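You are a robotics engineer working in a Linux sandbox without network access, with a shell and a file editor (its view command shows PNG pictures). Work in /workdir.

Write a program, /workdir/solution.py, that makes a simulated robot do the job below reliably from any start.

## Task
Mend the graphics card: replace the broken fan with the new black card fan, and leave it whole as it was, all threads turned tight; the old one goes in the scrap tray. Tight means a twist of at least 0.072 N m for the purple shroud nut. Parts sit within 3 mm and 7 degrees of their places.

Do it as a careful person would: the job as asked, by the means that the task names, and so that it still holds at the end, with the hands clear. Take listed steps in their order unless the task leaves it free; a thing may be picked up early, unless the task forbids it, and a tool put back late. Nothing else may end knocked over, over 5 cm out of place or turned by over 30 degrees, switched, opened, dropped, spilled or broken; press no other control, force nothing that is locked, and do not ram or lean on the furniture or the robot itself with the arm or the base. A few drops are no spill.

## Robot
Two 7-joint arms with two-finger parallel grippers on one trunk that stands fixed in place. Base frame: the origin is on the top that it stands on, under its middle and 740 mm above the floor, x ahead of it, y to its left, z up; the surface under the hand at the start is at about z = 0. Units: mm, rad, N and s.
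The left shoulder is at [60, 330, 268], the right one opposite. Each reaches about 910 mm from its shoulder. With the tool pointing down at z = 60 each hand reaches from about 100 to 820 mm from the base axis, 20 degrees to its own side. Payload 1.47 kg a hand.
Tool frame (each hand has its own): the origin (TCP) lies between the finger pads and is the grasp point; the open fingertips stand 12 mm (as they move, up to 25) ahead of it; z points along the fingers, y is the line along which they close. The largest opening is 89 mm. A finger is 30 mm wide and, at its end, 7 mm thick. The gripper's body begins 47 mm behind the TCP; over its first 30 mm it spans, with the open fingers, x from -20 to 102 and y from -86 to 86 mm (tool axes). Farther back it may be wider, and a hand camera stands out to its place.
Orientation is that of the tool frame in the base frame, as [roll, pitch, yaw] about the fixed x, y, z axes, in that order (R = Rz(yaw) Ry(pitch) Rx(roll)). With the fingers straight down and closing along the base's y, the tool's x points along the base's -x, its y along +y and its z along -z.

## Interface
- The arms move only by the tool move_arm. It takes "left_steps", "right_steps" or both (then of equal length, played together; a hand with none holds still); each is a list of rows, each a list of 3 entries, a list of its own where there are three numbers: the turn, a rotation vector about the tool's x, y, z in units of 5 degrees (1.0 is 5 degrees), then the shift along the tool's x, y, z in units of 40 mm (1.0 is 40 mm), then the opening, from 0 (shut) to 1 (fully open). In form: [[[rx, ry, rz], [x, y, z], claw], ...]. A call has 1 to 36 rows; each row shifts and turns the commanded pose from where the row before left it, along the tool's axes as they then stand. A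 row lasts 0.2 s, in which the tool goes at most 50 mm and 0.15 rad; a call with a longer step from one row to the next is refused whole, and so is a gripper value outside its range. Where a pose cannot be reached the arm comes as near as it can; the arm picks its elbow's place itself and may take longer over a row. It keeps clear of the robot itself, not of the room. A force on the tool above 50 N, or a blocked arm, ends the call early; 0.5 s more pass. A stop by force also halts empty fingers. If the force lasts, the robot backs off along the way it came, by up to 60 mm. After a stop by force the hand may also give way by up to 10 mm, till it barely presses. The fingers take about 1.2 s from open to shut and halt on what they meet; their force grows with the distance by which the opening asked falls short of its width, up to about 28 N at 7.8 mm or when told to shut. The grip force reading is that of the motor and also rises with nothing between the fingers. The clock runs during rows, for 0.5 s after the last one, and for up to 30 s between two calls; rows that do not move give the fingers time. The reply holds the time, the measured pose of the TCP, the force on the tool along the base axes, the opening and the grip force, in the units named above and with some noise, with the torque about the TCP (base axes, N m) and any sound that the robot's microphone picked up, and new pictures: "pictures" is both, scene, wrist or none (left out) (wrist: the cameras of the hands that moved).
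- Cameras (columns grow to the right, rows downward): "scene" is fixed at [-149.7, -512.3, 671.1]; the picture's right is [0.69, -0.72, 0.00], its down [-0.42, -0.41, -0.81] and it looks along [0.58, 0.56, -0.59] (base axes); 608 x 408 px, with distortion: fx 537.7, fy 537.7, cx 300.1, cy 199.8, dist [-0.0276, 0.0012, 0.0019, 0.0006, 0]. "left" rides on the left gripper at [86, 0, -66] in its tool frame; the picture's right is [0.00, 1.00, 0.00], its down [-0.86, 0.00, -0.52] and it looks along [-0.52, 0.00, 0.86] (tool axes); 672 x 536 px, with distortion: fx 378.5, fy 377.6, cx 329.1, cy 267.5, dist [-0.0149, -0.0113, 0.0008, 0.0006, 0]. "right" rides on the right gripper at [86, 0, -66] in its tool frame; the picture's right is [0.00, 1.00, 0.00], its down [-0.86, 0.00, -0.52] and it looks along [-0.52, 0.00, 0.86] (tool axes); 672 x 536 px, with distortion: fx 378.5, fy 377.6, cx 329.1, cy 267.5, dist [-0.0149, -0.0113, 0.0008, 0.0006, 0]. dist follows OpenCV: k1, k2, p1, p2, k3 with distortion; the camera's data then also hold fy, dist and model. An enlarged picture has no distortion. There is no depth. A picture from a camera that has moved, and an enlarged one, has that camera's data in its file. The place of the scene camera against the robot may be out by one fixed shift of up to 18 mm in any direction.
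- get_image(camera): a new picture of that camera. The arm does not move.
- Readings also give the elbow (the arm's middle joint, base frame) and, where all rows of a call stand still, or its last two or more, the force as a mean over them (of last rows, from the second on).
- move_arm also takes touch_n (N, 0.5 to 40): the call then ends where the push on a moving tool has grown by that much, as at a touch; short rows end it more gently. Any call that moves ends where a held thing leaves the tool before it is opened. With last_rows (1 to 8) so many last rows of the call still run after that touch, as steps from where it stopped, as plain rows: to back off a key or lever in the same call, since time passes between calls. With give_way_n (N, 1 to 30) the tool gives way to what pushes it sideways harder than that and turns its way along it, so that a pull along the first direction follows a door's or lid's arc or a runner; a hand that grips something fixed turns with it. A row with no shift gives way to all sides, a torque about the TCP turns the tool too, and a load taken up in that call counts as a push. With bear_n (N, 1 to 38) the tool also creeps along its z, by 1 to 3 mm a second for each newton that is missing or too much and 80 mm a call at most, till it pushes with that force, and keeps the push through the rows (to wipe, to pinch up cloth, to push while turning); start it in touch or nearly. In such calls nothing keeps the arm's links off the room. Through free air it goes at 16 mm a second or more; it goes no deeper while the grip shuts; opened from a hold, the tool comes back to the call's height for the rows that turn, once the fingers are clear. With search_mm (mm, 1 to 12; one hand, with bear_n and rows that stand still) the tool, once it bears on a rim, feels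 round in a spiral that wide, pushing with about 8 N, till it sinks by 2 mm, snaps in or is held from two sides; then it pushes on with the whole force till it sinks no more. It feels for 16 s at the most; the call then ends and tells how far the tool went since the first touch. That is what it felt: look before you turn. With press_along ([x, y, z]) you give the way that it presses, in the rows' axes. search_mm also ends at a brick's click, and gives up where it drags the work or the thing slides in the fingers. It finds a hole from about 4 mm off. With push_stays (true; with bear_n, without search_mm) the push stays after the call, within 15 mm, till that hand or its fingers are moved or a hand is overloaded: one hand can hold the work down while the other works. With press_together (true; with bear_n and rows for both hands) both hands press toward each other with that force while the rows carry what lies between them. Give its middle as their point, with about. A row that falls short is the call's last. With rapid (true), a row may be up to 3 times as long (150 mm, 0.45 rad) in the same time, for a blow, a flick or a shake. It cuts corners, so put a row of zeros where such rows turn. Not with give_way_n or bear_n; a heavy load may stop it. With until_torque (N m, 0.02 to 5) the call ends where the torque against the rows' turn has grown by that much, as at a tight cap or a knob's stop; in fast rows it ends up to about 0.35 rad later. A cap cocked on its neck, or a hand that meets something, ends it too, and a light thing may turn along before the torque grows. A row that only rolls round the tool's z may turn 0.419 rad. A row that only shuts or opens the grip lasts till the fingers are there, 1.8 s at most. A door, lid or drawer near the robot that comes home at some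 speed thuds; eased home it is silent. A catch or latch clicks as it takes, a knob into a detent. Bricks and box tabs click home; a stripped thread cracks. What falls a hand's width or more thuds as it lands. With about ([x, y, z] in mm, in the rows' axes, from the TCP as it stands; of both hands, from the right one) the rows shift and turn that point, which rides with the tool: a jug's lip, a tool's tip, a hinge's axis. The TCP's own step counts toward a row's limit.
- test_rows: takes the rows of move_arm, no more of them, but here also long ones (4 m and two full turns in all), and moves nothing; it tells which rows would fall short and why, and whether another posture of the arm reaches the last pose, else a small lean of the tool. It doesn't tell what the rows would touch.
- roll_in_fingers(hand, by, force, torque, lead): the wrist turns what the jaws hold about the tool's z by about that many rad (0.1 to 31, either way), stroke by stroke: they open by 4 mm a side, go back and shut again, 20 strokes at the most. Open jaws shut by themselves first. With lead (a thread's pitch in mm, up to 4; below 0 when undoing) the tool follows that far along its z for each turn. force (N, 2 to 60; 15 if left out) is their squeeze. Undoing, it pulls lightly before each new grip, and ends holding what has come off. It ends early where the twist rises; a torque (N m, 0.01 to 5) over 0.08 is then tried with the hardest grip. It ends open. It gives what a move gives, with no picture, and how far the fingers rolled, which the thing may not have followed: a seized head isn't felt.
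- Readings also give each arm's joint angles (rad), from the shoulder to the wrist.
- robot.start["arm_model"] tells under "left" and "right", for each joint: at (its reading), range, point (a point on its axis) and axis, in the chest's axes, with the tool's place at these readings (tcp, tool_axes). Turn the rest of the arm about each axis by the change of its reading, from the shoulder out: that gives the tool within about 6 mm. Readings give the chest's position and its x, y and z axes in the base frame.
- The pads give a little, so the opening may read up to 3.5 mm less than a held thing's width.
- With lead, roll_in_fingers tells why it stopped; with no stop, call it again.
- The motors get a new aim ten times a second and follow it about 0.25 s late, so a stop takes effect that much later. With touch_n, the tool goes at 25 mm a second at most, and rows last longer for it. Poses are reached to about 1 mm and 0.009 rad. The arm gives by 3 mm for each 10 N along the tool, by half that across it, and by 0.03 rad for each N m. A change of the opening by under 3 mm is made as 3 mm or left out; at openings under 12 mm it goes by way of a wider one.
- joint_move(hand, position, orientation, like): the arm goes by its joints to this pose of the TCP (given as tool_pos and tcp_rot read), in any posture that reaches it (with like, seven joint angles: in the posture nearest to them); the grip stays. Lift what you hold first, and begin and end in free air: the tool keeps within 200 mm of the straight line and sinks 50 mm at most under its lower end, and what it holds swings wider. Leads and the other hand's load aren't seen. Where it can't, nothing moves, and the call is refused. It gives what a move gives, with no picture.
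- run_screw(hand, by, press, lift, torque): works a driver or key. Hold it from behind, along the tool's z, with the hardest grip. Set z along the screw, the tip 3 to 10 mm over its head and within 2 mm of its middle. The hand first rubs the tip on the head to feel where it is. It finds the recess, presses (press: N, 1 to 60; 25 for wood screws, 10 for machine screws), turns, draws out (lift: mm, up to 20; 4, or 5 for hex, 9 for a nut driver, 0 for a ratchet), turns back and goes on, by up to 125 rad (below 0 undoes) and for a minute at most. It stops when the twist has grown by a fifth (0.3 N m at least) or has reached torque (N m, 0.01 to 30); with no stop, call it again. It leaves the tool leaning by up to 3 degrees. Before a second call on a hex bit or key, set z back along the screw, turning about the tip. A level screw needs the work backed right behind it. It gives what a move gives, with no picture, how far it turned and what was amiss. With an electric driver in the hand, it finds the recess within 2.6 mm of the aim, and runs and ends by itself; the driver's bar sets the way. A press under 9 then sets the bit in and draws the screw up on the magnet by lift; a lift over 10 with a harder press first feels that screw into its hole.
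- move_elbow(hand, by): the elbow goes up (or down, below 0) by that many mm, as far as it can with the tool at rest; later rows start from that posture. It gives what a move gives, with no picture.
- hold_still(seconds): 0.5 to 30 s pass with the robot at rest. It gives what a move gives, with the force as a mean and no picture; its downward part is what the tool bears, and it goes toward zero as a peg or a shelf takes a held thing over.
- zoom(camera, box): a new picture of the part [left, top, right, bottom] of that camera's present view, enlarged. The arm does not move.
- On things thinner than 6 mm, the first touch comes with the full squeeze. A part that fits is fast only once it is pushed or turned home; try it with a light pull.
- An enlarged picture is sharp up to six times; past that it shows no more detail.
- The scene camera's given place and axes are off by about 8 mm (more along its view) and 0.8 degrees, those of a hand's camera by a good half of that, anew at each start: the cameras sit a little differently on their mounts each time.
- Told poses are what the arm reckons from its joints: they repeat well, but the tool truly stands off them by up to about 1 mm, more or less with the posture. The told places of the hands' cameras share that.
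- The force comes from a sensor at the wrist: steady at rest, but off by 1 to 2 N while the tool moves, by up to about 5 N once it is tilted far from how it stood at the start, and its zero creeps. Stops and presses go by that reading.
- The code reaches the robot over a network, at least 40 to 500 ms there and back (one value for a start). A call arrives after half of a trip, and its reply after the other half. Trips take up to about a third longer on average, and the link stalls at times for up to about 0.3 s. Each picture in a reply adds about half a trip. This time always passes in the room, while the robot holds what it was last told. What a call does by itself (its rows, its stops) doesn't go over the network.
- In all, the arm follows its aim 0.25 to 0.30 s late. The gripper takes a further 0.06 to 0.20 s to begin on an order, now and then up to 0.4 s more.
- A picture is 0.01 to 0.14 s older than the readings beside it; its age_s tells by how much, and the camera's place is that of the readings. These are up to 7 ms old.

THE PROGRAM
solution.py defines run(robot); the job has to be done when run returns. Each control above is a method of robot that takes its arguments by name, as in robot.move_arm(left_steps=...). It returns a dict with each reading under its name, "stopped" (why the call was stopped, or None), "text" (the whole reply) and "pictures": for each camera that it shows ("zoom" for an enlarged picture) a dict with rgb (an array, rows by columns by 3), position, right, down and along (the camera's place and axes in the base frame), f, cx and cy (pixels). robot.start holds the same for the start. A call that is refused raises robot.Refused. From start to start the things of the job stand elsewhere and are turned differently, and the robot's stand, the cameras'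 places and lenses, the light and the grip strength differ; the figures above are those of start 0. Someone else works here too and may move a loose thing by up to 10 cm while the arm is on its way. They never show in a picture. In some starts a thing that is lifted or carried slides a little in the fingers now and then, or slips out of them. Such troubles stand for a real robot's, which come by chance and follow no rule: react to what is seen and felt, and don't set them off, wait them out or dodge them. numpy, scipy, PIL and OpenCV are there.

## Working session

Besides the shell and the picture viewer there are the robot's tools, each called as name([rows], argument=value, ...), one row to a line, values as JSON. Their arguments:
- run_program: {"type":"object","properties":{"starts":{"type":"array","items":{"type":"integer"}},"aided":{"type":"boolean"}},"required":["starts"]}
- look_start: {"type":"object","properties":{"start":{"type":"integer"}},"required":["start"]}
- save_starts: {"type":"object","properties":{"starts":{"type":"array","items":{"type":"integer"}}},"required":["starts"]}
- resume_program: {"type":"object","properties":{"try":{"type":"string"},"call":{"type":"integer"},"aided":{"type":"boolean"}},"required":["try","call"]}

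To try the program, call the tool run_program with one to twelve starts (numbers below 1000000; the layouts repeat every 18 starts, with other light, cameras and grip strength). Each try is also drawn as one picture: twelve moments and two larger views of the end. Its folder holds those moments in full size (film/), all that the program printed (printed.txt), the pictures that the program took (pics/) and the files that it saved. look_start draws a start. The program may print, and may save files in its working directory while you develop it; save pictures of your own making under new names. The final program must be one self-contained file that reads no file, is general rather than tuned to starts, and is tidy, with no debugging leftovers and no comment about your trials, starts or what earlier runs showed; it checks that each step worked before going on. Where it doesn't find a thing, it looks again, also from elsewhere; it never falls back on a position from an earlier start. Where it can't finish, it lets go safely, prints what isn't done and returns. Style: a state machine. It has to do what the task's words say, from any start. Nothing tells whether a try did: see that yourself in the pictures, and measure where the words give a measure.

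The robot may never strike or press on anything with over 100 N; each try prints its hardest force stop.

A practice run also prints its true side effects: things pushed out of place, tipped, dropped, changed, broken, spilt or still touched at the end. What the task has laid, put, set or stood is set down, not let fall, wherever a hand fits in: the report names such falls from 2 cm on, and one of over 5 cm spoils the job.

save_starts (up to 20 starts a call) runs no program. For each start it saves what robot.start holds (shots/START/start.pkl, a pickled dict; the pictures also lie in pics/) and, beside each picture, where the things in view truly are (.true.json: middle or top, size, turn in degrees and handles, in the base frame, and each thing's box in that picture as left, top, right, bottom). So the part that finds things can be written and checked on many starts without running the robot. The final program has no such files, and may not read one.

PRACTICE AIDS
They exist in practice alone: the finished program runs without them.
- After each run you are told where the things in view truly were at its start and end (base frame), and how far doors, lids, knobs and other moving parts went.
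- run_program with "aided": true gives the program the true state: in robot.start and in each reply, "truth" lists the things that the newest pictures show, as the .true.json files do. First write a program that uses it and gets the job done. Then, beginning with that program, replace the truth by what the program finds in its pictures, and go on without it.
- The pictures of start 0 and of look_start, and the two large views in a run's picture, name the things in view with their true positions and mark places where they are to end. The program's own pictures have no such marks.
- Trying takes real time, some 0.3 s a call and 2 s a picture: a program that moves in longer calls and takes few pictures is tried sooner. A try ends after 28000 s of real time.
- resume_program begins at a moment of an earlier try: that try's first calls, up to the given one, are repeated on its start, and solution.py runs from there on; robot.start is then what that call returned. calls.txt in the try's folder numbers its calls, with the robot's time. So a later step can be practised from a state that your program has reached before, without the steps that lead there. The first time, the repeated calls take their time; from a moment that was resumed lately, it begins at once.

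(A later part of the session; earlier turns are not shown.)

run_program(starts=[1,3,5,6,7,8,9,12,15,16,17,4], aided=true)

```text
start 1: the program ran to its end; ended at 33 s after 44 calls; force stops 0; side effects: none; picture: runs/012_start1/film.png
truly, at the start (base frame, mm): black card fan middle [230.0, -14.0, 36.0], turned -90.0 degrees; black card fan middle [178.0, -225.0, 6.0], turned 173.0 degrees; white fan shroud middle [230.0, -50.0, 45.0], turned -90.0 degrees; purple shroud nut middle [209.0, 26.0, 52.0], turned -90.0 degrees; purple shroud nut middle [251.0, 26.0, 52.0], turned -90.0 degrees; purple shroud nut middle [209.0, -126.0, 52.0], turned -90.0 degrees; purple shroud nut middle [251.0, -126.0, 52.0], turned -90.0 degrees; broken fan middle [230.0, -86.0, 36.0], turned -90.0 degrees; scrap tray top [215.0, 180.0, 4.0], turned -90.0 degrees; graphics card leaflet middle [482.0, 67.0, 133.0], turned -86.0 degrees; scrap tray middle [215.0, 180.0, 12.0], turned -90.0 degrees; twin fan card middle [230.0, -50.0, 34.0], turned -90.0 degrees; blue controller card middle [290.0, 413.0, 36.0], turned -90.0 degrees
truly, at the end (base frame, mm): black card fan middle [230.0, -14.0, 36.0], turned -90.0 degrees; black card fan middle [178.0, -225.0, 6.0], turned 173.0 degrees; white fan shroud middle [230.0, -50.0, 45.0], turned -90.0 degrees; purple shroud nut middle [209.0, 26.0, 52.0], turned -90.0 degrees; purple shroud nut middle [251.0, 26.0, 52.0], turned -90.0 degrees; purple shroud nut middle [209.0, -126.0, 52.0], turned -90.0 degrees; purple shroud nut middle [251.0, -126.0, 52.0], turned -90.0 degrees; broken fan middle [230.0, -86.0, 36.0], turned -90.0 degrees; scrap tray top [215.0, 180.0, 4.0], turned -90.0 degrees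; twin fan card middle [230.0, -50.0, 34.0], turned -90.0 degrees; graphics card leaflet middle [482.0, 67.0, 133.0], turned -86.0 degrees; scrap tray middle [215.0, 180.0, 12.0], turned -90.0 degrees; blue controller card middle [290.0, 413.0, 36.0], turned -90.0 degrees; white air filter middle [315.0, 510.0, 35.0], turned -90.0 degrees; white air filter middle [265.0, 510.0, 35.0], turned -90.0 degrees; black cage fan middle [190.0, 465.0, 22.0], turned -90.0 degrees
arm reaches the last pose)
right -97 right hand would fall short: row 3 (row 3: joint 2, 4 at its end (1 is at the shoulder); short by 44.0 mm and 0.0 rad; another posture of the arm reaches the last pose)
right -7 right hand would fall short: row 3 (row 3: joint 2, 4 at its end (1 is at the shoulder); short by 44.0 mm and 0.0 rad; another posture of the arm reaches the last pose)
right 83 right hand would fall short: row 3 (row 3: joint 2, 4 at its end (1 is at the shoulder); short by 44.0 mm and 0.0 rad; another posture of the arm reaches the last pose)
left 173 left hand would fall short: row 2, 3 (row 2: the arm would meet the other arm; short by 137.0 mm and 0.0 rad; another posture of the arm reaches the last pose)
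left -97 left hand would fall short: row 1, 2, 3 (row 1: the arm would meet the robot's body; short by 0.0 mm and 0.314 rad; another posture of the arm reaches the last pose)
left -7 left hand would fall short: row 2, 3 (row 2: the arm would meet the other arm; short by 137.0 mm and 0.0 rad; another posture of the arm reaches the last pose)
left 83 left hand would fall short: row 2, 3 (row 2: the arm would meet the other arm; short by 137.0 mm and 0.0 rad; another posture of the arm reaches the last pose)
right go [230. -50. 200.] {} -> [229.7 -50.1 199.3] [0.006 0.    0.002] F [-0.2, -0.6, 0.1] [0.09, -0.02, -0.01] op 88.9 0.0 None t 13.2
right go [230. -50. 150.] {} -> [229.7 -49.9 150. ] [ 0.002 -0.002  0.002] F [0.33, -0.02, -0.04] [0.07, 0.06, -0.01] op 88.9 0.0 None t 14.6
right go [230. -50. 110.] {} -> [229.5 -50.3 110.3] [ 0.002 -0.002  0.002] F [0.47, 0.06, -0.3] [0.04, 0.05, -0.01] op 88.9 0.1 None t 16.4
right go [230. -50. 150.] {} -> [230.  -49.7 149.8] [ 0.     0.002 -0.004] F [0.24, -0.15, 0.0] [0.02, 0.03, -0.01] op 88.9 0.0 None t 18.5
right go [230. -50. 150.] {} -> [230.2 -49.6 149.8] [ 0.     0.002 -0.002] F [0.18, -0.11, 0.44] [0.03, 0.04, -0.01] op 88.9 0.0 None t 21.7
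right go [230. -50. 150.] {} -> [230.  -49.8 149.5] [ 0.002  0.003 -0.002] F [0.37, -0.35, 0.12] [0.07, 0.05, -0.01] op 88.9 0.0 None t 24.0
right go [230. -50. 150.] {} -> [229.8 -49.8 149.7] [ 0.002  0.004 -0.004] F [0.59, -0.48, -0.1] [0.08, 0.1, -0.01] op 88.9 0.1 None t 26.8
right go [270. -50. 130.] {} -> [270.5 -49.9 130.1] [ 0.004 -0.002 -0.   ] F [0.21, -0.11, 0.15] [0.07, 0.04, -0.03] op 88.9 0.1 None t 31.8
right go [230. -50. 200.] {} -> [229.8 -50.5 200.9] [0.    0.    0.002] F [0.2, -0.2, -0.2] [0.04, 0.03, -0.02] op 88.9 0.1 None t 33.3

start 3: the program ran to its end; ended at 45 s after 44 calls; force stops 0; side effects: none; picture: runs/012_start3/film.png
truly, at the start (base frame, mm): black card fan middle [180.0, -14.0, 36.0], turned -90.0 degrees; black card fan middle [293.0, 58.0, 6.0], turned -49.0 degrees; white fan shroud middle [180.0, -50.0, 45.0], turned -90.0 degrees; purple shroud nut middle [159.0, 26.0, 52.0], turned -90.0 degrees; purple shroud nut middle [201.0, 26.0, 52.0], turned -90.0 degrees; purple shroud nut middle [159.0, -126.0, 52.0], turned -90.0 degrees; purple shroud nut middle [201.0, -126.0, 52.0], turned -90.0 degrees; broken fan middle [180.0, -86.0, 36.0], turned -90.0 degrees; scrap tray top [165.0, 180.0, 4.0], turned -90.0 degrees; graphics card leaflet middle [450.0, 9.0, 133.0], turned -88.0 degrees; scrap tray middle [165.0, 180.0, 12.0], turned -90.0 degrees; twin fan card middle [180.0, -50.0, 34.0], turned -90.0 degrees; blue controller card middle [240.0, 413.0, 36.0], turned -90.0 degrees
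truly, at the end (base frame, mm): black card fan middle [180.0, -14.0, 36.0], turned -90.0 degrees; black card fan middle [293.0, 58.0, 6.0], turned -49.0 degrees; white fan shroud middle [180.0, -50.0, 45.0], turned -90.0 degrees; purple shroud nut middle [159.0, 26.0, 52.0], turned -90.0 degrees; purple shroud nut middle [201.0, 26.0, 52.0], turned -90.0 degrees; purple shroud nut middle [159.0, -126.0, 52.0], turned -90.0 degrees; purple shroud nut middle [201.0, -126.0, 52.0], turned -90.0 degrees; broken fan middle [180.0, -86.0, 36.0], turned -90.0 degrees; scrap tray top [165.0, 180.0, 4.0], turned -90.0 degrees; twin fan card middle [180.0, -50.0, 34.0], turned -90.0 degrees; graphics card leaflet middle [450.0, 9.0, 133.0], turned -88.0 degrees; scrap tray middle [165.0, 180.0, 12.0], turned -90.0 degrees; blue controller card middle [240.0, 413.0, 36.0], turned -90.0 degrees; white air filter middle [265.0, 510.0, 35.0], turned -90.0 degrees; white air filter middle [215.0, 510.0, 35.0], turned -90.0 degrees; yellow backup module middle [130.0, 395.0, 20.0], turned -90.0 degrees
 -330.   395.9] [0.    0.    0.001] F [0.2, 0.0, 0.6] [0.0, 0.03, 0.01] op 88.8 0.1 None t 4.5
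right go [289.7 -50.  349.1] {} -> [289.5 -49.3 349.3] [-0. -0. -0.] F [-1.2, 1.14, 0.29] [-0.06, -0.17, 0.04] op 88.8 0.0 None t 7.3
right go [ 289.7 -250.   349.1] {} -> [ 289.3 -250.6  349.8] [-0.001 -0.    -0.001] F [-1.03, -0.23, 0.37] [-0.05, -0.19, 0.03] op 88.8 0.1 None t 10.0
right go [ 290. -150.  330.] {} -> [ 289.9 -150.2  330.8] [-0.004  0.002 -0.002] F [0.2, 0.2, 0.6] [-0.03, 0.02, -0.01] op 88.8 0.0 None t 12.1
card [180. -50.  34.] fan {'name': 'black card fan', 'centre': [293.0, 58.0, 6.0], 'size': [50.0, 50.0, 12.0], 'yaw': -49.0, 'tilt': 0, 'foot_top_z': [0.0, 12.0]}
right -49 every row is in reach
right 41 every row is in reach
right 131 right hand would fall short: row 1, 2, 3 (row 1: joint 1, 7 at its end (1 is at the shoulder); short by 1.0 mm and 0.122 rad; another posture of the arm reaches the last pose)
right -139 every row is in reach
left -49 every row is in reach
left 41 every row is in reach
left 131 every row is in reach
left -139 left hand would fall short: row 1, 2, 3 (row 1: the arm would meet the robot's body; short by 0.0 mm and 1.047 rad; another posture of the arm reaches the last pose)
right go [180. -50. 200.] {} -> [179.5 -49.9 199.8] [ 0.004 -0.005 -0.002] F [0.0, 0.3, 0.0] [-0.04, 0.01, 0.01] op 88.8 0.1 None t 16.4
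right go [180. -50. 150.] {} -> [180.2 -50.  150. ] [-0.    -0.003 -0.002] F [-0.13, 0.2, -0.45] [0.03, -0.03, 0.01] op 88.8 0.0 None t 18.0
right go [180. -50. 110.] {} -> [180.2 -49.9 110.4] [-0.    -0.003 -0.002] F [-0.1, 0.33, -0.47] [-0.02, -0.01, 0.01] op 88.8 0.0 None t 21.8
right go [180. -50. 150.] {} -> [180.2 -50.1 149.9] [-0.002 -0.004  0.003] F [-0.25, -0.03, -0.04] [0.01, -0.03, 0.0] op 88.8 0.0 None t 24.4
right go [180. -50. 150.] {} -> [180.  -50.2 150.2] [0.    0.    0.001] F [-0.06, 0.05, -0.12] [-0.04, 0.0, 0.02] op 88.8 0.2 None t 28.1
right go [180. -50. 150.] {} -> [179.8 -50.  149.8] [ 0.002 -0.001  0.003] F [-0.08, -0.01, -0.02] [-0.01, 0.0, 0.01] op 88.8 0.1 None t 31.0
right go [180. -50. 150.] {} -> [180.  -50.3 150.4] [ 0.004 -0.002  0.001] F [-0.09, 0.03, 0.01] [-0.03, 0.0, 0.01] op 88.8 0.0 None t 35.8
right go [220. -50. 130.] {} -> [220.3 -49.5 130.5] [-0.003  0.002 -0.001] F [-0.97, 0.58, 0.44] [-0.07, -0.18, 0.04] op 88.8 0.0 None t 42.8
right go [180. -50. 200.] {} -> [180.2 -50.  200.9] [-0.004 -0.003  0.002] F [0.0, 0.1, -0.3] [-0.02, 0.01, 0.01] op 88.8 0.0 None t 44.9

start 5: the program ran to its end; ended at 33 s after 44 calls; force stops 0; side effects: none; picture: runs/012_start5/film.png
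truly, at the start (base frame, mm): black card fan middle [230.0, -64.0, 36.0], turned -90.0 degrees; black card fan middle [178.0, -392.0, 6.0], turned -167.0 degrees; white fan shroud middle [230.0, -100.0, 45.0], turned -90.0 degrees; purple shroud nut middle [209.0, -24.0, 52.0], turned -90.0 degrees; purple shroud nut middle [251.0, -24.0, 52.0], turned -90.0 degrees; purple shroud nut middle [209.0, -176.0, 52.0], turned -90.0 degrees; purple shroud nut middle [251.0, -176.0, 52.0], turned -90.0 degrees; broken fan middle [230.0, -136.0, 36.0], turned -90.0 degrees; scrap tray top [215.0, 130.0, 4.0], turned -90.0 degrees; graphics card leaflet middle [493.0, -184.0, 133.0], turned -91.0 degrees; twin fan card middle [230.0, -100.0, 34.0], turned -90.0 degrees; scrap tray middle [215.0, 130.0, 12.0], turned -90.0 degrees
truly, at the end (base frame, mm): black card fan middle [230.0, -64.0, 36.0], turned -90.0 degrees; black card fan middle [178.0, -392.0, 6.0], turned -167.0 degrees; white fan shroud middle [230.0, -100.0, 45.0], turned -90.0 degrees; purple shroud nut middle [209.0, -24.0, 52.0], turned -90.0 degrees; purple shroud nut middle [251.0, -24.0, 52.0], turned -90.0 degrees; purple shroud nut middle [209.0, -176.0, 52.0], turned -90.0 degrees; purple shroud nut middle [251.0, -176.0, 52.0], turned -90.0 degrees; broken fan middle [230.0, -136.0, 36.0], turned -90.0 degrees; scrap tray top [215.0, 130.0, 4.0], turned -90.0 degrees; twin fan card middle [230.0, -100.0, 34.0], turned -90.0 degrees; graphics card leaflet middle [493.0, -184.0, 133.0], turned -91.0 degrees; scrap tray middle [215.0, 130.0, 12.0], turned -90.0 degrees; blue controller card middle [290.0, 363.0, 36.0], turned -90.0 degrees; white air filter middle [315.0, 460.0, 35.0], turned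 -90.0 degrees; white air filter middle [265.0, 460.0, 35.0], turned -90.0 degrees; black cage fan middle [190.0, 415.0, 22.0], turned -90.0 degrees
 mm and 0.0 rad; another posture of the arm reaches the last pose)
right 13 right hand would fall short: row 2, 3 (row 2: the arm would meet the robot's body; short by 101.0 mm and 0.0 rad; another posture of the arm reaches the last pose)
right 103 right hand would fall short: row 2, 3 (row 2: joint 2, 7 at its end (1 is at the shoulder); short by 103.0 mm and 0.0 rad; another posture of the arm reaches the last pose)
left -167 left hand would fall short: row 1, 2, 3 (row 1: the arm would meet the robot's body; short by 0.0 mm and 1.553 rad; no clear posture reaches the last pose from here; it does with the tool turned by [-0.436, 0.279, 0.0] rad about the base axes)
left -77 left hand would fall short: row 2, 3 (row 2: the arm would meet the other arm; short by 297.0 mm and 0.0 rad; no clear posture reaches the last pose from here)
left 13 left hand would fall short: row 2, 3 (row 2: the arm would meet the other arm; short by 295.0 mm and 0.0 rad; no clear posture reaches the last pose from here)
left 103 left hand would fall short: row 2, 3 (row 2: the arm would meet the other arm; short by 295.0 mm and 0.0 rad; no clear posture reaches the last pose from here)
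right go [ 230. -100.  200.] {} -> [ 229.4 -100.1  200.3] [-0.002  0.004  0.002] F [0.1, -0.2, -0.2] [0.04, 0.01, 0.0] op 88.8 0.1 None t 12.8
right go [ 230. -100.  150.] {} -> [ 229.1 -100.3  150.1] [-0.004  0.004  0.002] F [0.11, 0.26, -0.21] [0.01, -0.01, 0.0] op 88.8 0.0 None t 14.2
right go [ 230. -100.  110.] {} -> [ 229.4 -100.3  109.8] [-0.004  0.004  0.002] F [0.46, 0.47, -0.53] [0.01, -0.01, -0.01] op 88.8 0.0 None t 15.9
right go [ 230. -100.  150.] {} -> [ 229.3 -100.   149.8] [-0.002 -0.002  0.001] F [-0.18, -0.05, -0.13] [-0.01, -0.02, 0.0] op 88.8 0.0 None t 17.9
right go [ 230. -100.  150.] {} -> [ 229.5 -100.3  150. ] [ 0.002 -0.    -0.002] F [0.11, 0.06, -0.19] [0.0, 0.04, -0.01] op 88.8 0.0 None t 21.0
right go [ 230. -100.  150.] {} -> [ 229.5 -100.1  150. ] [ 0.002 -0.    -0.002] F [-0.14, -0.04, -0.24] [0.03, -0.04, 0.0] op 88.8 0.1 None t 23.3
right go [ 230. -100.  150.] {} -> [ 229.7 -100.   149.9] [ 0.002 -0.    -0.001] F [0.04, 0.0, -0.15] [0.01, -0.01, 0.0] op 88.8 0.0 None t 26.1
right go [ 270. -100.  130.] {} -> [ 269.8 -100.4  130.5] [ 0.002 -0.    -0.001] F [-0.26, -0.19, 0.23] [-0.03, -0.07, -0.01] op 88.8 0.1 None t 30.9
right go [ 230. -100.  200.] {} -> [ 229.8 -100.5  200.5] [-0.003  0.002  0.002] F [-0.1, 0.0, 0.0] [0.0, -0.01, 0.0] op 88.8 0.1 None t 32.7

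start 6: the program ran to its end; ended at 27 s after 38 calls; force stops 0; side effects: none; picture: runs/012_start6/film.png
truly, at the start (base frame, mm): black card fan middle [180.0, -14.0, 36.0], turned -90.0 degrees; black card fan middle [162.0, -242.0, 6.0], turned 41.0 degrees; white fan shroud middle [180.0, -50.0, 45.0], turned -90.0 degrees; purple shroud nut middle [159.0, 26.0, 52.0], turned -90.0 degrees; purple shroud nut middle [201.0, 26.0, 52.0], turned -90.0 degrees; purple shroud nut middle [159.0, -126.0, 52.0], turned -90.0 degrees; purple shroud nut middle [201.0, -126.0, 52.0], turned -90.0 degrees; broken fan middle [180.0, -86.0, 36.0], turned -90.0 degrees; scrap tray top [165.0, 180.0, 4.0], turned -90.0 degrees; graphics card leaflet middle [402.0, -167.0, 133.0], turned -102.0 degrees; scrap tray middle [165.0, 180.0, 12.0], turned -90.0 degrees; blue controller card middle [240.0, 413.0, 36.0], turned -90.0 degrees; twin fan card middle [180.0, -50.0, 34.0], turned -90.0 degrees
truly, at the end (base frame, mm): black card fan middle [180.0, -14.0, 36.0], turned -90.0 degrees; black card fan middle [162.0, -242.0, 6.0], turned 41.0 degrees; white fan shroud middle [180.0, -50.0, 45.0], turned -90.0 degrees; purple shroud nut middle [159.0, 26.0, 52.0], turned -90.0 degrees; purple shroud nut middle [201.0, 26.0, 52.0], turned -90.0 degrees; purple shroud nut middle [159.0, -126.0, 52.0], turned -90.0 degrees; purple shroud nut middle [201.0, -126.0, 52.0], turned -90.0 degrees; broken fan middle [180.0, -86.0, 36.0], turned -90.0 degrees; scrap tray top [165.0, 180.0, 4.0], turned -90.0 degrees; graphics card leaflet middle [402.0, -167.0, 133.0], turned -102.0 degrees; twin fan card middle [180.0, -50.0, 34.0], turned -90.0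 degrees; blue controller card middle [240.0, 413.0, 36.0], turned -90.0 degrees; white air filter middle [265.0, 510.0, 35.0], turned -90.0 degrees; white air filter middle [215.0, 510.0, 35.0], turned -90.0 degrees; black cage fan middle [140.0, 465.0, 22.0], turned -90.0 degrees; black cage fan middle [140.0, 540.0, 22.0], turned -90.0 degrees
ed by [-0.349, 0.401, 0.0] rad about the base axes)
right -139 right hand would fall short: row 1, 2, 3 (row 1: the arm would meet the robot's body; short by 0.0 mm and 1.798 rad; another posture of the arm reaches the last pose)
right -49 right hand would fall short: row 1, 2, 3 (row 1: the arm would meet the robot's body; short by 0.0 mm and 0.227 rad; no clear posture reaches the last pose from here; it does with the tool turned by [-0.349, 0.401, 0.0] rad about the base axes)
left 41 left hand would fall short: row 2, 3 (row 2: the arm would meet the other arm; short by 400.0 mm and 0.0 rad; no clear posture reaches the last pose from here)
left 131 left hand would fall short: row 2, 3 (row 2: the arm would meet the other arm; short by 389.0 mm and 0.0 rad; no clear posture reaches the last pose from here)
left -139 left hand would fall short: row 1, 2, 3 (row 1: the arm would meet the robot's body; short by 0.0 mm and 1.047 rad; no clear posture reaches the last pose from here; it does with the tool turned by [-0.349, 0.401, 0.0] rad about the base axes)
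left -49 left hand would fall short: row 2, 3 (row 2: the arm would meet the other arm; short by 387.0 mm and 0.0 rad; no clear posture reaches the last pose from here)
right go [180. -50. 200.] {} -> [ 247.6 -112.3  279.8] [ 0.002 -0.    -0.002] F [0.0, 0.0, 0.2] [0.01, 0.0, -0.01] op 88.8 0.1 None t 13.9
right go [180. -50. 150.] {} -> [ 247.8 -112.3  280.2] [ 0.001  0.004 -0.002] F [-0.2, 0.0, 0.2] [0.0, -0.02, 0.0] op 88.8 0.1 None t 14.8
right go [180. -50. 110.] {} -> [ 247.8 -112.3  280.2] [ 0.001  0.004 -0.002] F [-0.1, -0.2, 0.3] [0.02, -0.01, 0.0] op 88.8 0.1 None t 16.2
right go [180. -50. 150.] {} -> [ 248.1 -111.9  315.2] [-0.002  0.002  0.064] F [0.2, -0.1, 0.0] [0.0, 0.03, 0.0] op 88.8 0.1 None t 18.1
right go [180. -50. 150.] {} -> [ 247.9 -111.9  315.7] [-0.     0.    -0.266] F [-0.1, -0.2, -0.1] [0.04, -0.01, 0.01] op 88.8 0.1 None t 20.5
right go [180. -50. 150.] {} -> [ 247.9 -111.9  315.7] [-0.     0.    -1.036] F [-0.1, 0.0, 0.1] [0.01, 0.0, 0.01] op 88.8 0.1 None t 21.6
right go [180. -50. 150.] {} -> [ 247.9 -111.9  315.7] [-0.     0.    -1.766] F [-0.1, -0.1, 0.0] [0.02, -0.01, 0.01] op 88.8 0.0 None t 23.0
right go [220. -50. 130.] {} -> [245.  -95.  306.9] [ 0.332 -0.349 -0.362] F [0.0, 0.2, 0.2] [-0.01, 0.03, 0.01] op 88.8 0.0 None t 25.8
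right go [180. -50. 200.] {} -> [244.9 -95.1 307. ] [ 0.221  0.18  -0.435] F [0.0, -0.1, 0.3] [0.04, 0.02, 0.01] op 88.8 0.1 None t 26.9

start 7: the program ran to its end; ended at 33 s after 44 calls; force stops 0; side effects: none; picture: runs/012_start7/film.png
truly, at the start (base frame, mm): black card fan middle [280.0, -14.0, 36.0], turned -90.0 degrees; black card fan middle [139.0, -147.0, 6.0], turned 42.0 degrees; white fan shroud middle [280.0, -50.0, 45.0], turned -90.0 degrees; purple shroud nut middle [259.0, 26.0, 52.0], turned -90.0 degrees; purple shroud nut middle [301.0, 26.0, 52.0], turned -90.0 degrees; purple shroud nut middle [259.0, -126.0, 52.0], turned -90.0 degrees; purple shroud nut middle [301.0, -126.0, 52.0], turned -90.0 degrees; broken fan middle [280.0, -86.0, 36.0], turned -90.0 degrees; scrap tray top [265.0, 180.0, 4.0], turned -90.0 degrees; graphics card leaflet middle [505.0, -20.0, 133.0], turned -89.0 degrees; scrap tray middle [265.0, 180.0, 12.0], turned -90.0 degrees; twin fan card middle [280.0, -50.0, 34.0], turned -90.0 degrees; blue controller card middle [340.0, 413.0, 36.0], turned -90.0 degrees; yellow backup module middle [230.0, 395.0, 20.0], turned -90.0 degrees
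truly, at the end (base frame, mm): black card fan middle [280.0, -14.0, 36.0], turned -90.0 degrees; black card fan middle [139.0, -147.0, 6.0], turned 42.0 degrees; white fan shroud middle [280.0, -50.0, 45.0], turned -90.0 degrees; purple shroud nut middle [259.0, 26.0, 52.0], turned -90.0 degrees; purple shroud nut middle [301.0, 26.0, 52.0], turned -90.0 degrees; purple shroud nut middle [259.0, -126.0, 52.0], turned -90.0 degrees; purple shroud nut middle [301.0, -126.0, 52.0], turned -90.0 degrees; broken fan middle [280.0, -86.0, 36.0], turned -90.0 degrees; scrap tray top [265.0, 180.0, 4.0], turned -90.0 degrees; twin fan card middle [280.0, -50.0, 34.0], turned -90.0 degrees; graphics card leaflet middle [505.0, -20.0, 133.0], turned -89.0 degrees; scrap tray middle [265.0, 180.0, 12.0], turned -90.0 degrees; blue controller card middle [340.0, 413.0, 36.0], turned -90.0 degrees; white air filter middle [315.0, 510.0, 35.0], turned -90.0 degrees; white air filter middle [365.0, 510.0, 35.0], turned -90.0 degrees; black cage fan middle [240.0, 465.0, 22.0], turned -90.0 degrees
o [ 290. -150.  330.] {} -> [ 289.5 -149.7  330.1] [ 0.006 -0.    -0.001] F [0.2, 0.2, 0.0] [-0.02, 0.02, -0.01] op 88.8 0.1 None t 10.9
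card [280. -50.  34.] fan {'name': 'black card fan', 'centre': [139.0, -147.0, 6.0], 'size': [50.0, 50.0, 12.0], 'yaw': 42.0, 'tilt': 0, 'foot_top_z': [0.0, 12.0]}
right 42 every row is in reach
right 132 right hand would fall short: row 1, 3 (row 1: joint 1, 7 at its end (1 is at the shoulder); short by 1.0 mm and 0.14 rad; another posture of the arm reaches the last pose)
right -138 every row is in reach
right -48 every row is in reach
left 42 left hand would fall short: row 2, 3 (row 2: the arm would meet the other arm; short by 37.0 mm and 0.0 rad; another posture of the arm reaches the last pose)
left 132 left hand would fall short: row 2, 3 (row 2: the arm would meet the other arm; short by 37.0 mm and 0.0 rad; another posture of the arm reaches the last pose)
left -138 left hand would fall short: row 1, 2, 3 (row 1: the arm would meet the robot's body; short by 0.0 mm and 1.03 rad; another posture of the arm reaches the last pose)
left -48 left hand would fall short: row 2, 3 (row 2: the arm would meet the other arm; short by 37.0 mm and 0.0 rad; another posture of the arm reaches the last pose)
right go [280. -50. 200.] {} -> [279.6 -50.3 200. ] [ 0.004 -0.    -0.001] F [-0.1, 0.1, 0.2] [0.0, -0.01, 0.0] op 88.8 0.0 None t 12.9
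right go [280. -50. 150.] {} -> [279.8 -50.3 149.8] [ 0.002 -0.002 -0.001] F [0.36, 0.18, -0.32] [0.0, 0.01, 0.0] op 88.8 0.1 None t 14.3
right go [280. -50. 110.] {} -> [279.6 -50.4 109.7] [ 0.002 -0.002 -0.001] F [0.28, 0.08, -0.23] [0.03, 0.02, 0.0] op 88.8 0.1 None t 16.0
right go [280. -50. 150.] {} -> [280.2 -50.1 149.8] [0.004 0.002 0.001] F [-0.05, -0.15, 0.02] [0.01, 0.01, 0.01] op 88.8 0.1 None t 18.1
right go [280. -50. 150.] {} -> [280.3 -50.1 149.6] [ 0.004  0.004 -0.004] F [0.07, -0.18, 0.08] [0.03, 0.0, 0.01] op 88.8 0.1 None t 21.2
right go [280. -50. 150.] {} -> [280.  -49.8 149.4] [ 0.002 -0.004 -0.002] F [0.08, -0.2, 0.04] [0.03, 0.02, 0.0] op 88.8 0.1 None t 23.5
right go [280. -50. 150.] {} -> [280.1 -50.1 149.7] [ 0.004 -0.003  0.001] F [0.02, -0.09, -0.07] [0.0, 0.0, 0.0] op 88.8 0.0 None t 26.1
right go [320. -50. 130.] {} -> [319.9 -50.3 130. ] [ 0.003 -0.     0.001] F [-0.84, -0.2, -1.37] [0.01, 0.0, -0.02] op 88.8 0.0 None t 31.0
right go [280. -50. 200.] {} -> [279.7 -50.6 200.1] [-0.002 -0.002 -0.004] F [-0.1, -0.2, 0.2] [0.03, 0.0, 0.0] op 88.8 0.2 None t 32.5

start 8: the program ran to its end; ended at 40 s after 44 calls; force stops 0; side effects: none; picture: runs/012_start8/film.png
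truly, at the start (base frame, mm): black card fan middle [280.0, -14.0, 36.0], turned -90.0 degrees; white fan shroud middle [280.0, -50.0, 45.0], turned -90.0 degrees; purple shroud nut middle [259.0, 26.0, 52.0], turned -90.0 degrees; purple shroud nut middle [301.0, 26.0, 52.0], turned -90.0 degrees; purple shroud nut middle [259.0, -126.0, 52.0], turned -90.0 degrees; purple shroud nut middle [301.0, -126.0, 52.0], turned -90.0 degrees; broken fan middle [280.0, -86.0, 36.0], turned -90.0 degrees; scrap tray top [265.0, 180.0, 4.0], turned -90.0 degrees; graphics card leaflet middle [551.0, -103.0, 133.0], turned -95.0 degrees; twin fan card middle [280.0, -50.0, 34.0], turned -90.0 degrees; scrap tray middle [265.0, 180.0, 12.0], turned -90.0 degrees; blue controller card middle [340.0, 413.0, 36.0], turned -90.0 degrees; yellow backup module middle [230.0, 395.0, 20.0], turned -90.0 degrees
truly, at the end (base frame, mm): black card fan middle [280.0, -14.0, 36.0], turned -90.0 degrees; black card fan middle [186.0, -227.0, 6.0], turned 136.0 degrees; white fan shroud middle [280.0, -50.0, 45.0], turned -90.0 degrees; purple shroud nut middle [259.0, 26.0, 52.0], turned -90.0 degrees; purple shroud nut middle [301.0, 26.0, 52.0], turned -90.0 degrees; purple shroud nut middle [259.0, -126.0, 52.0], turned -90.0 degrees; purple shroud nut middle [301.0, -126.0, 52.0], turned -90.0 degrees; broken fan middle [280.0, -86.0, 36.0], turned -90.0 degrees; scrap tray top [265.0, 180.0, 4.0], turned -90.0 degrees; twin fan card middle [280.0, -50.0, 34.0], turned -90.0 degrees; graphics card leaflet middle [551.0, -103.0, 133.0], turned -95.0 degrees; scrap tray middle [265.0, 180.0, 12.0], turned -90.0 degrees; blue controller card middle [340.0, 413.0, 36.0], turned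 -90.0 degrees; white air filter middle [315.0, 510.0, 35.0], turned -90.0 degrees; white air filter middle [365.0, 510.0, 35.0], turned -90.0 degrees; black cage fan middle [240.0, 465.0, 22.0], turned -90.0 degrees
se from here; it does with the tool turned by [-0.192, 0.175, 0.0] rad about the base axes)
right 46 right hand would fall short: row 2, 3 (row 2: the arm would meet the robot's body; short by 21.0 mm and 0.0 rad; no clear posture reaches the last pose from here; it does with the tool turned by [-0.262, 0.0, 0.0] rad about the base axes)
left 136 left hand would fall short: row 2, 3 (row 2: the arm would meet the other arm; short by 138.0 mm and 0.0 rad; no clear posture reaches the last pose from here; it does with the tool turned by [-0.262, 0.0, 0.0] rad about the base axes)
left -134 left hand would fall short: row 1, 2, 3 (row 1: the arm would meet the robot's body; short by 0.0 mm and 0.96 rad; another posture of the arm reaches the last pose)
left -44 left hand would fall short: row 2, 3 (row 2: the arm would meet the other arm; short by 137.0 mm and 0.0 rad; no clear posture reaches the last pose from here; it does with the tool turned by [-0.192, 0.175, 0.0] rad about the base axes)
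left 46 left hand would fall short: row 2, 3 (row 2: the arm would meet the other arm; short by 138.0 mm and 0.0 rad; no clear posture reaches the last pose from here; it does with the tool turned by [-0.262, 0.0, 0.0] rad about the base axes)
right go [280. -50. 200.] {} -> [279.6 -50.4 199.6] [ 0.002 -0.    -0.001] F [0.1, 0.0, 0.3] [-0.01, 0.02, 0.0] op 88.7 0.1 None t 14.7
right go [280. -50. 150.] {} -> [279.2 -50.5 149.9] [-0.002 -0.002 -0.001] F [0.16, 0.3, -0.21] [-0.02, 0.0, 0.0] op 88.7 0.0 None t 16.3
right go [280. -50. 110.] {} -> [279.9 -50.8 110.3] [-0.002 -0.002 -0.001] F [0.33, 0.39, -0.35] [-0.02, 0.01, 0.0] op 88.7 0.1 None t 19.2
right go [280. -50. 150.] {} -> [279.9 -50.1 149.6] [-0.002 -0.002  0.003] F [-0.05, -0.11, -0.06] [0.0, -0.01, 0.0] op 88.7 0.0 None t 21.7
right go [280. -50. 150.] {} -> [279.9 -50.3 149.9] [-0.001 -0.     0.002] F [0.2, 0.14, 0.04] [-0.05, 0.02, 0.0] op 88.7 0.1 None t 25.2
right go [280. -50. 150.] {} -> [279.5 -50.1 149.7] [ 0.001 -0.    -0.004] F [0.14, 0.14, 0.05] [-0.02, 0.02, 0.0] op 88.7 0.0 None t 27.8
right go [280. -50. 150.] {} -> [279.6 -50.  149.8] [ 0.002 -0.    -0.003] F [-0.02, -0.12, 0.15] [0.02, 0.0, 0.01] op 88.7 0.0 None t 32.0
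right go [320. -50. 130.] {} -> [319.8 -50.  129.5] [ 0.005  0.004 -0.   ] F [0.15, -0.03, 0.16] [0.0, -0.01, 0.01] op 88.7 0.1 None t 38.1
right go [280. -50. 200.] {} -> [279.4 -49.9 200.6] [ 0.002 -0.005 -0.002] F [0.1, 0.0, 0.0] [-0.02, 0.02, 0.01] op 88.7 0.2 None t 40.0

start 9: the program ran to its end; ended at 37 s after 44 calls; force stops 0; side effects: none; picture: runs/012_start9/film.png
truly, at the start (base frame, mm): black card fan middle [280.0, -114.0, 36.0], turned -90.0 degrees; black card fan middle [273.0, -372.0, 6.0], turned 116.0 degrees; white fan shroud middle [280.0, -150.0, 45.0], turned -90.0 degrees; purple shroud nut middle [259.0, -74.0, 52.0], turned -90.0 degrees; purple shroud nut middle [301.0, -74.0, 52.0], turned -90.0 degrees; purple shroud nut middle [259.0, -226.0, 52.0], turned -90.0 degrees; purple shroud nut middle [301.0, -226.0, 52.0], turned -90.0 degrees; broken fan middle [280.0, -186.0, 36.0], turned -90.0 degrees; scrap tray top [265.0, 80.0, 4.0], turned -90.0 degrees; graphics card leaflet middle [507.0, -213.0, 133.0], turned -87.0 degrees; twin fan card middle [280.0, -150.0, 34.0], turned -90.0 degrees; scrap tray middle [265.0, 80.0, 12.0], turned -90.0 degrees
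truly, at the end (base frame, mm): black card fan middle [280.0, -114.0, 36.0], turned -90.0 degrees; black card fan middle [273.0, -372.0, 6.0], turned 116.0 degrees; white fan shroud middle [280.0, -150.0, 45.0], turned -90.0 degrees; purple shroud nut middle [259.0, -74.0, 52.0], turned -90.0 degrees; purple shroud nut middle [301.0, -74.0, 52.0], turned -90.0 degrees; purple shroud nut middle [259.0, -226.0, 52.0], turned -90.0 degrees; purple shroud nut middle [301.0, -226.0, 52.0], turned -90.0 degrees; broken fan middle [280.0, -186.0, 36.0], turned -90.0 degrees; scrap tray top [265.0, 80.0, 4.0], turned -90.0 degrees; twin fan card middle [280.0, -150.0, 34.0], turned -90.0 degrees; graphics card leaflet middle [507.0, -213.0, 133.0], turned -87.0 degrees; scrap tray middle [265.0, 80.0, 12.0], turned -90.0 degrees
 is at the shoulder); short by 135.0 mm and 0.0 rad; another posture of the arm reaches the last pose)
right -154 every row is in reach
right -64 every row is in reach
right 26 every row is in reach
left 116 left hand would fall short: row 2, 3 (row 2: the arm would meet the other arm; short by 321.0 mm and 0.0 rad; no clear posture reaches the last pose from here; it does with the tool turned by [-0.227, -0.122, 0.0] rad about the base axes)
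left -154 left hand would fall short: row 1, 2, 3 (row 1: the arm would meet the robot's body; short by 0.0 mm and 1.292 rad; no clear posture reaches the last pose from here; it does with the tool turned by [-0.227, -0.122, 0.0] rad about the base axes)
left -64 left hand would fall short: row 2, 3 (row 2: the arm would meet the other arm; short by 321.0 mm and 0.0 rad; no clear posture reaches the last pose from here; it does with the tool turned by [-0.227, -0.122, 0.0] rad about the base axes)
left 26 left hand would fall short: row 2, 3 (row 2: the arm would meet the other arm; short by 321.0 mm and 0.0 rad; no clear posture reaches the last pose from here; it does with the tool turned by [-0.227, -0.122, 0.0] rad about the base axes)
right go [ 280. -150.  200.] {} -> [ 279.2 -150.   199.9] [-0.004  0.005 -0.002] F [-0.4, -0.1, -0.4] [0.02, -0.04, -0.01] op 88.7 0.1 None t 14.7
right go [ 280. -150.  150.] {} -> [ 279.6 -149.6  150.4] [-0.004  0.002 -0.002] F [0.32, -0.01, -0.22] [0.03, 0.0, 0.01] op 88.7 0.0 None t 16.1
right go [ 280. -150.  110.] {} -> [ 279.7 -149.6  110.2] [-0.004  0.003 -0.002] F [0.32, 0.36, -0.43] [0.02, 0.01, 0.0] op 88.7 0.1 None t 18.4
right go [ 280. -150.  150.] {} -> [ 279.5 -149.6  150.1] [-0.004 -0.004 -0.001] F [-0.01, -0.16, -0.06] [0.0, 0.0, 0.0] op 88.7 0.0 None t 20.6
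right go [ 280. -150.  150.] {} -> [ 279.5 -149.5  150. ] [ 0.001 -0.002  0.002] F [0.16, -0.02, 0.02] [0.03, 0.03, 0.01] op 88.7 0.0 None t 23.9
right go [ 280. -150.  150.] {} -> [ 279.5 -149.8  149.9] [ 0.002 -0.002  0.001] F [-0.01, 0.02, -0.01] [0.02, 0.0, 0.0] op 88.7 0.1 None t 26.3
right go [ 280. -150.  150.] {} -> [ 279.8 -149.8  150. ] [ 0.002 -0.002 -0.001] F [0.09, -0.1, 0.08] [0.0, 0.02, 0.0] op 88.7 0.2 None t 29.6
right go [ 320. -150.  130.] {} -> [ 319.8 -149.6  130.1] [0.001 0.004 0.001] F [0.05, -0.04, 0.22] [0.03, -0.01, -0.02] op 88.7 0.0 None t 35.1
right go [ 280. -150.  200.] {} -> [ 279.7 -150.1  200.4] [-0.001 -0.007  0.002] F [0.2, 0.0, -0.1] [0.0, 0.04, 0.0] op 88.7 0.0 None t 36.7

start 12: the program ran to its end; ended at 40 s after 44 calls; force stops 0; side effects: none; picture: runs/012_start12/film.png
truly, at the start (base frame, mm): black card fan middle [280.0, -64.0, 36.0], turned -90.0 degrees; black card fan middle [102.0, -165.0, 6.0], turned -58.0 degrees; white fan shroud middle [280.0, -100.0, 45.0], turned -90.0 degrees; purple shroud nut middle [259.0, -24.0, 52.0], turned -90.0 degrees; purple shroud nut middle [301.0, -24.0, 52.0], turned -90.0 degrees; purple shroud nut middle [259.0, -176.0, 52.0], turned -90.0 degrees; purple shroud nut middle [301.0, -176.0, 52.0], turned -90.0 degrees; broken fan middle [280.0, -136.0, 36.0], turned -90.0 degrees; scrap tray top [265.0, 130.0, 4.0], turned -90.0 degrees; graphics card leaflet middle [510.0, -64.0, 133.0], turned -79.0 degrees; twin fan card middle [280.0, -100.0, 34.0], turned -90.0 degrees; scrap tray middle [265.0, 130.0, 12.0], turned -90.0 degrees
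truly, at the end (base frame, mm): black card fan middle [280.0, -64.0, 36.0], turned -90.0 degrees; black card fan middle [102.0, -165.0, 6.0], turned -58.0 degrees; white fan shroud middle [280.0, -100.0, 45.0], turned -90.0 degrees; purple shroud nut middle [259.0, -24.0, 52.0], turned -90.0 degrees; purple shroud nut middle [301.0, -24.0, 52.0], turned -90.0 degrees; purple shroud nut middle [259.0, -176.0, 52.0], turned -90.0 degrees; purple shroud nut middle [301.0, -176.0, 52.0], turned -90.0 degrees; broken fan middle [280.0, -136.0, 36.0], turned -90.0 degrees; scrap tray top [265.0, 130.0, 4.0], turned -90.0 degrees; twin fan card middle [280.0, -100.0, 34.0], turned -90.0 degrees; graphics card leaflet middle [510.0, -64.0, 133.0], turned -79.0 degrees; scrap tray middle [265.0, 130.0, 12.0], turned -90.0 degrees; blue controller card middle [340.0, 363.0, 36.0], turned -90.0 degrees
4.] fan {'name': 'black card fan', 'centre': [102.0, -165.0, 6.0], 'size': [50.0, 50.0, 12.0], 'yaw': -58.0, 'tilt': 0, 'foot_top_z': [0.0, 12.0]}
right -58 right hand would fall short: row 3 (row 3: joint 2, 4 at its end (1 is at the shoulder); short by 12.0 mm and 0.0 rad; another posture of the arm reaches the last pose)
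right 32 right hand would fall short: row 3 (row 3: joint 2, 4 at its end (1 is at the shoulder); short by 12.0 mm and 0.0 rad; another posture of the arm reaches the last pose)
right 122 right hand would fall short: row 3 (row 3: joint 2, 4, 7 at its end (1 is at the shoulder); short by 40.0 mm and 0.0 rad; another posture of the arm reaches the last pose)
right -148 right hand would fall short: row 3 (row 3: joint 2, 4 at its end (1 is at the shoulder); short by 12.0 mm and 0.0 rad; no clear posture reaches the last pose from here; it does with the tool turned by [0.227, 0.14, 0.0] rad about the base axes)
left -58 every row is in reach
left 32 every row is in reach
left 122 every row is in reach
left -148 left hand would fall short: row 1, 2, 3 (row 1: the arm would meet the robot's body; short by 0.0 mm and 1.204 rad; another posture of the arm reaches the last pose)
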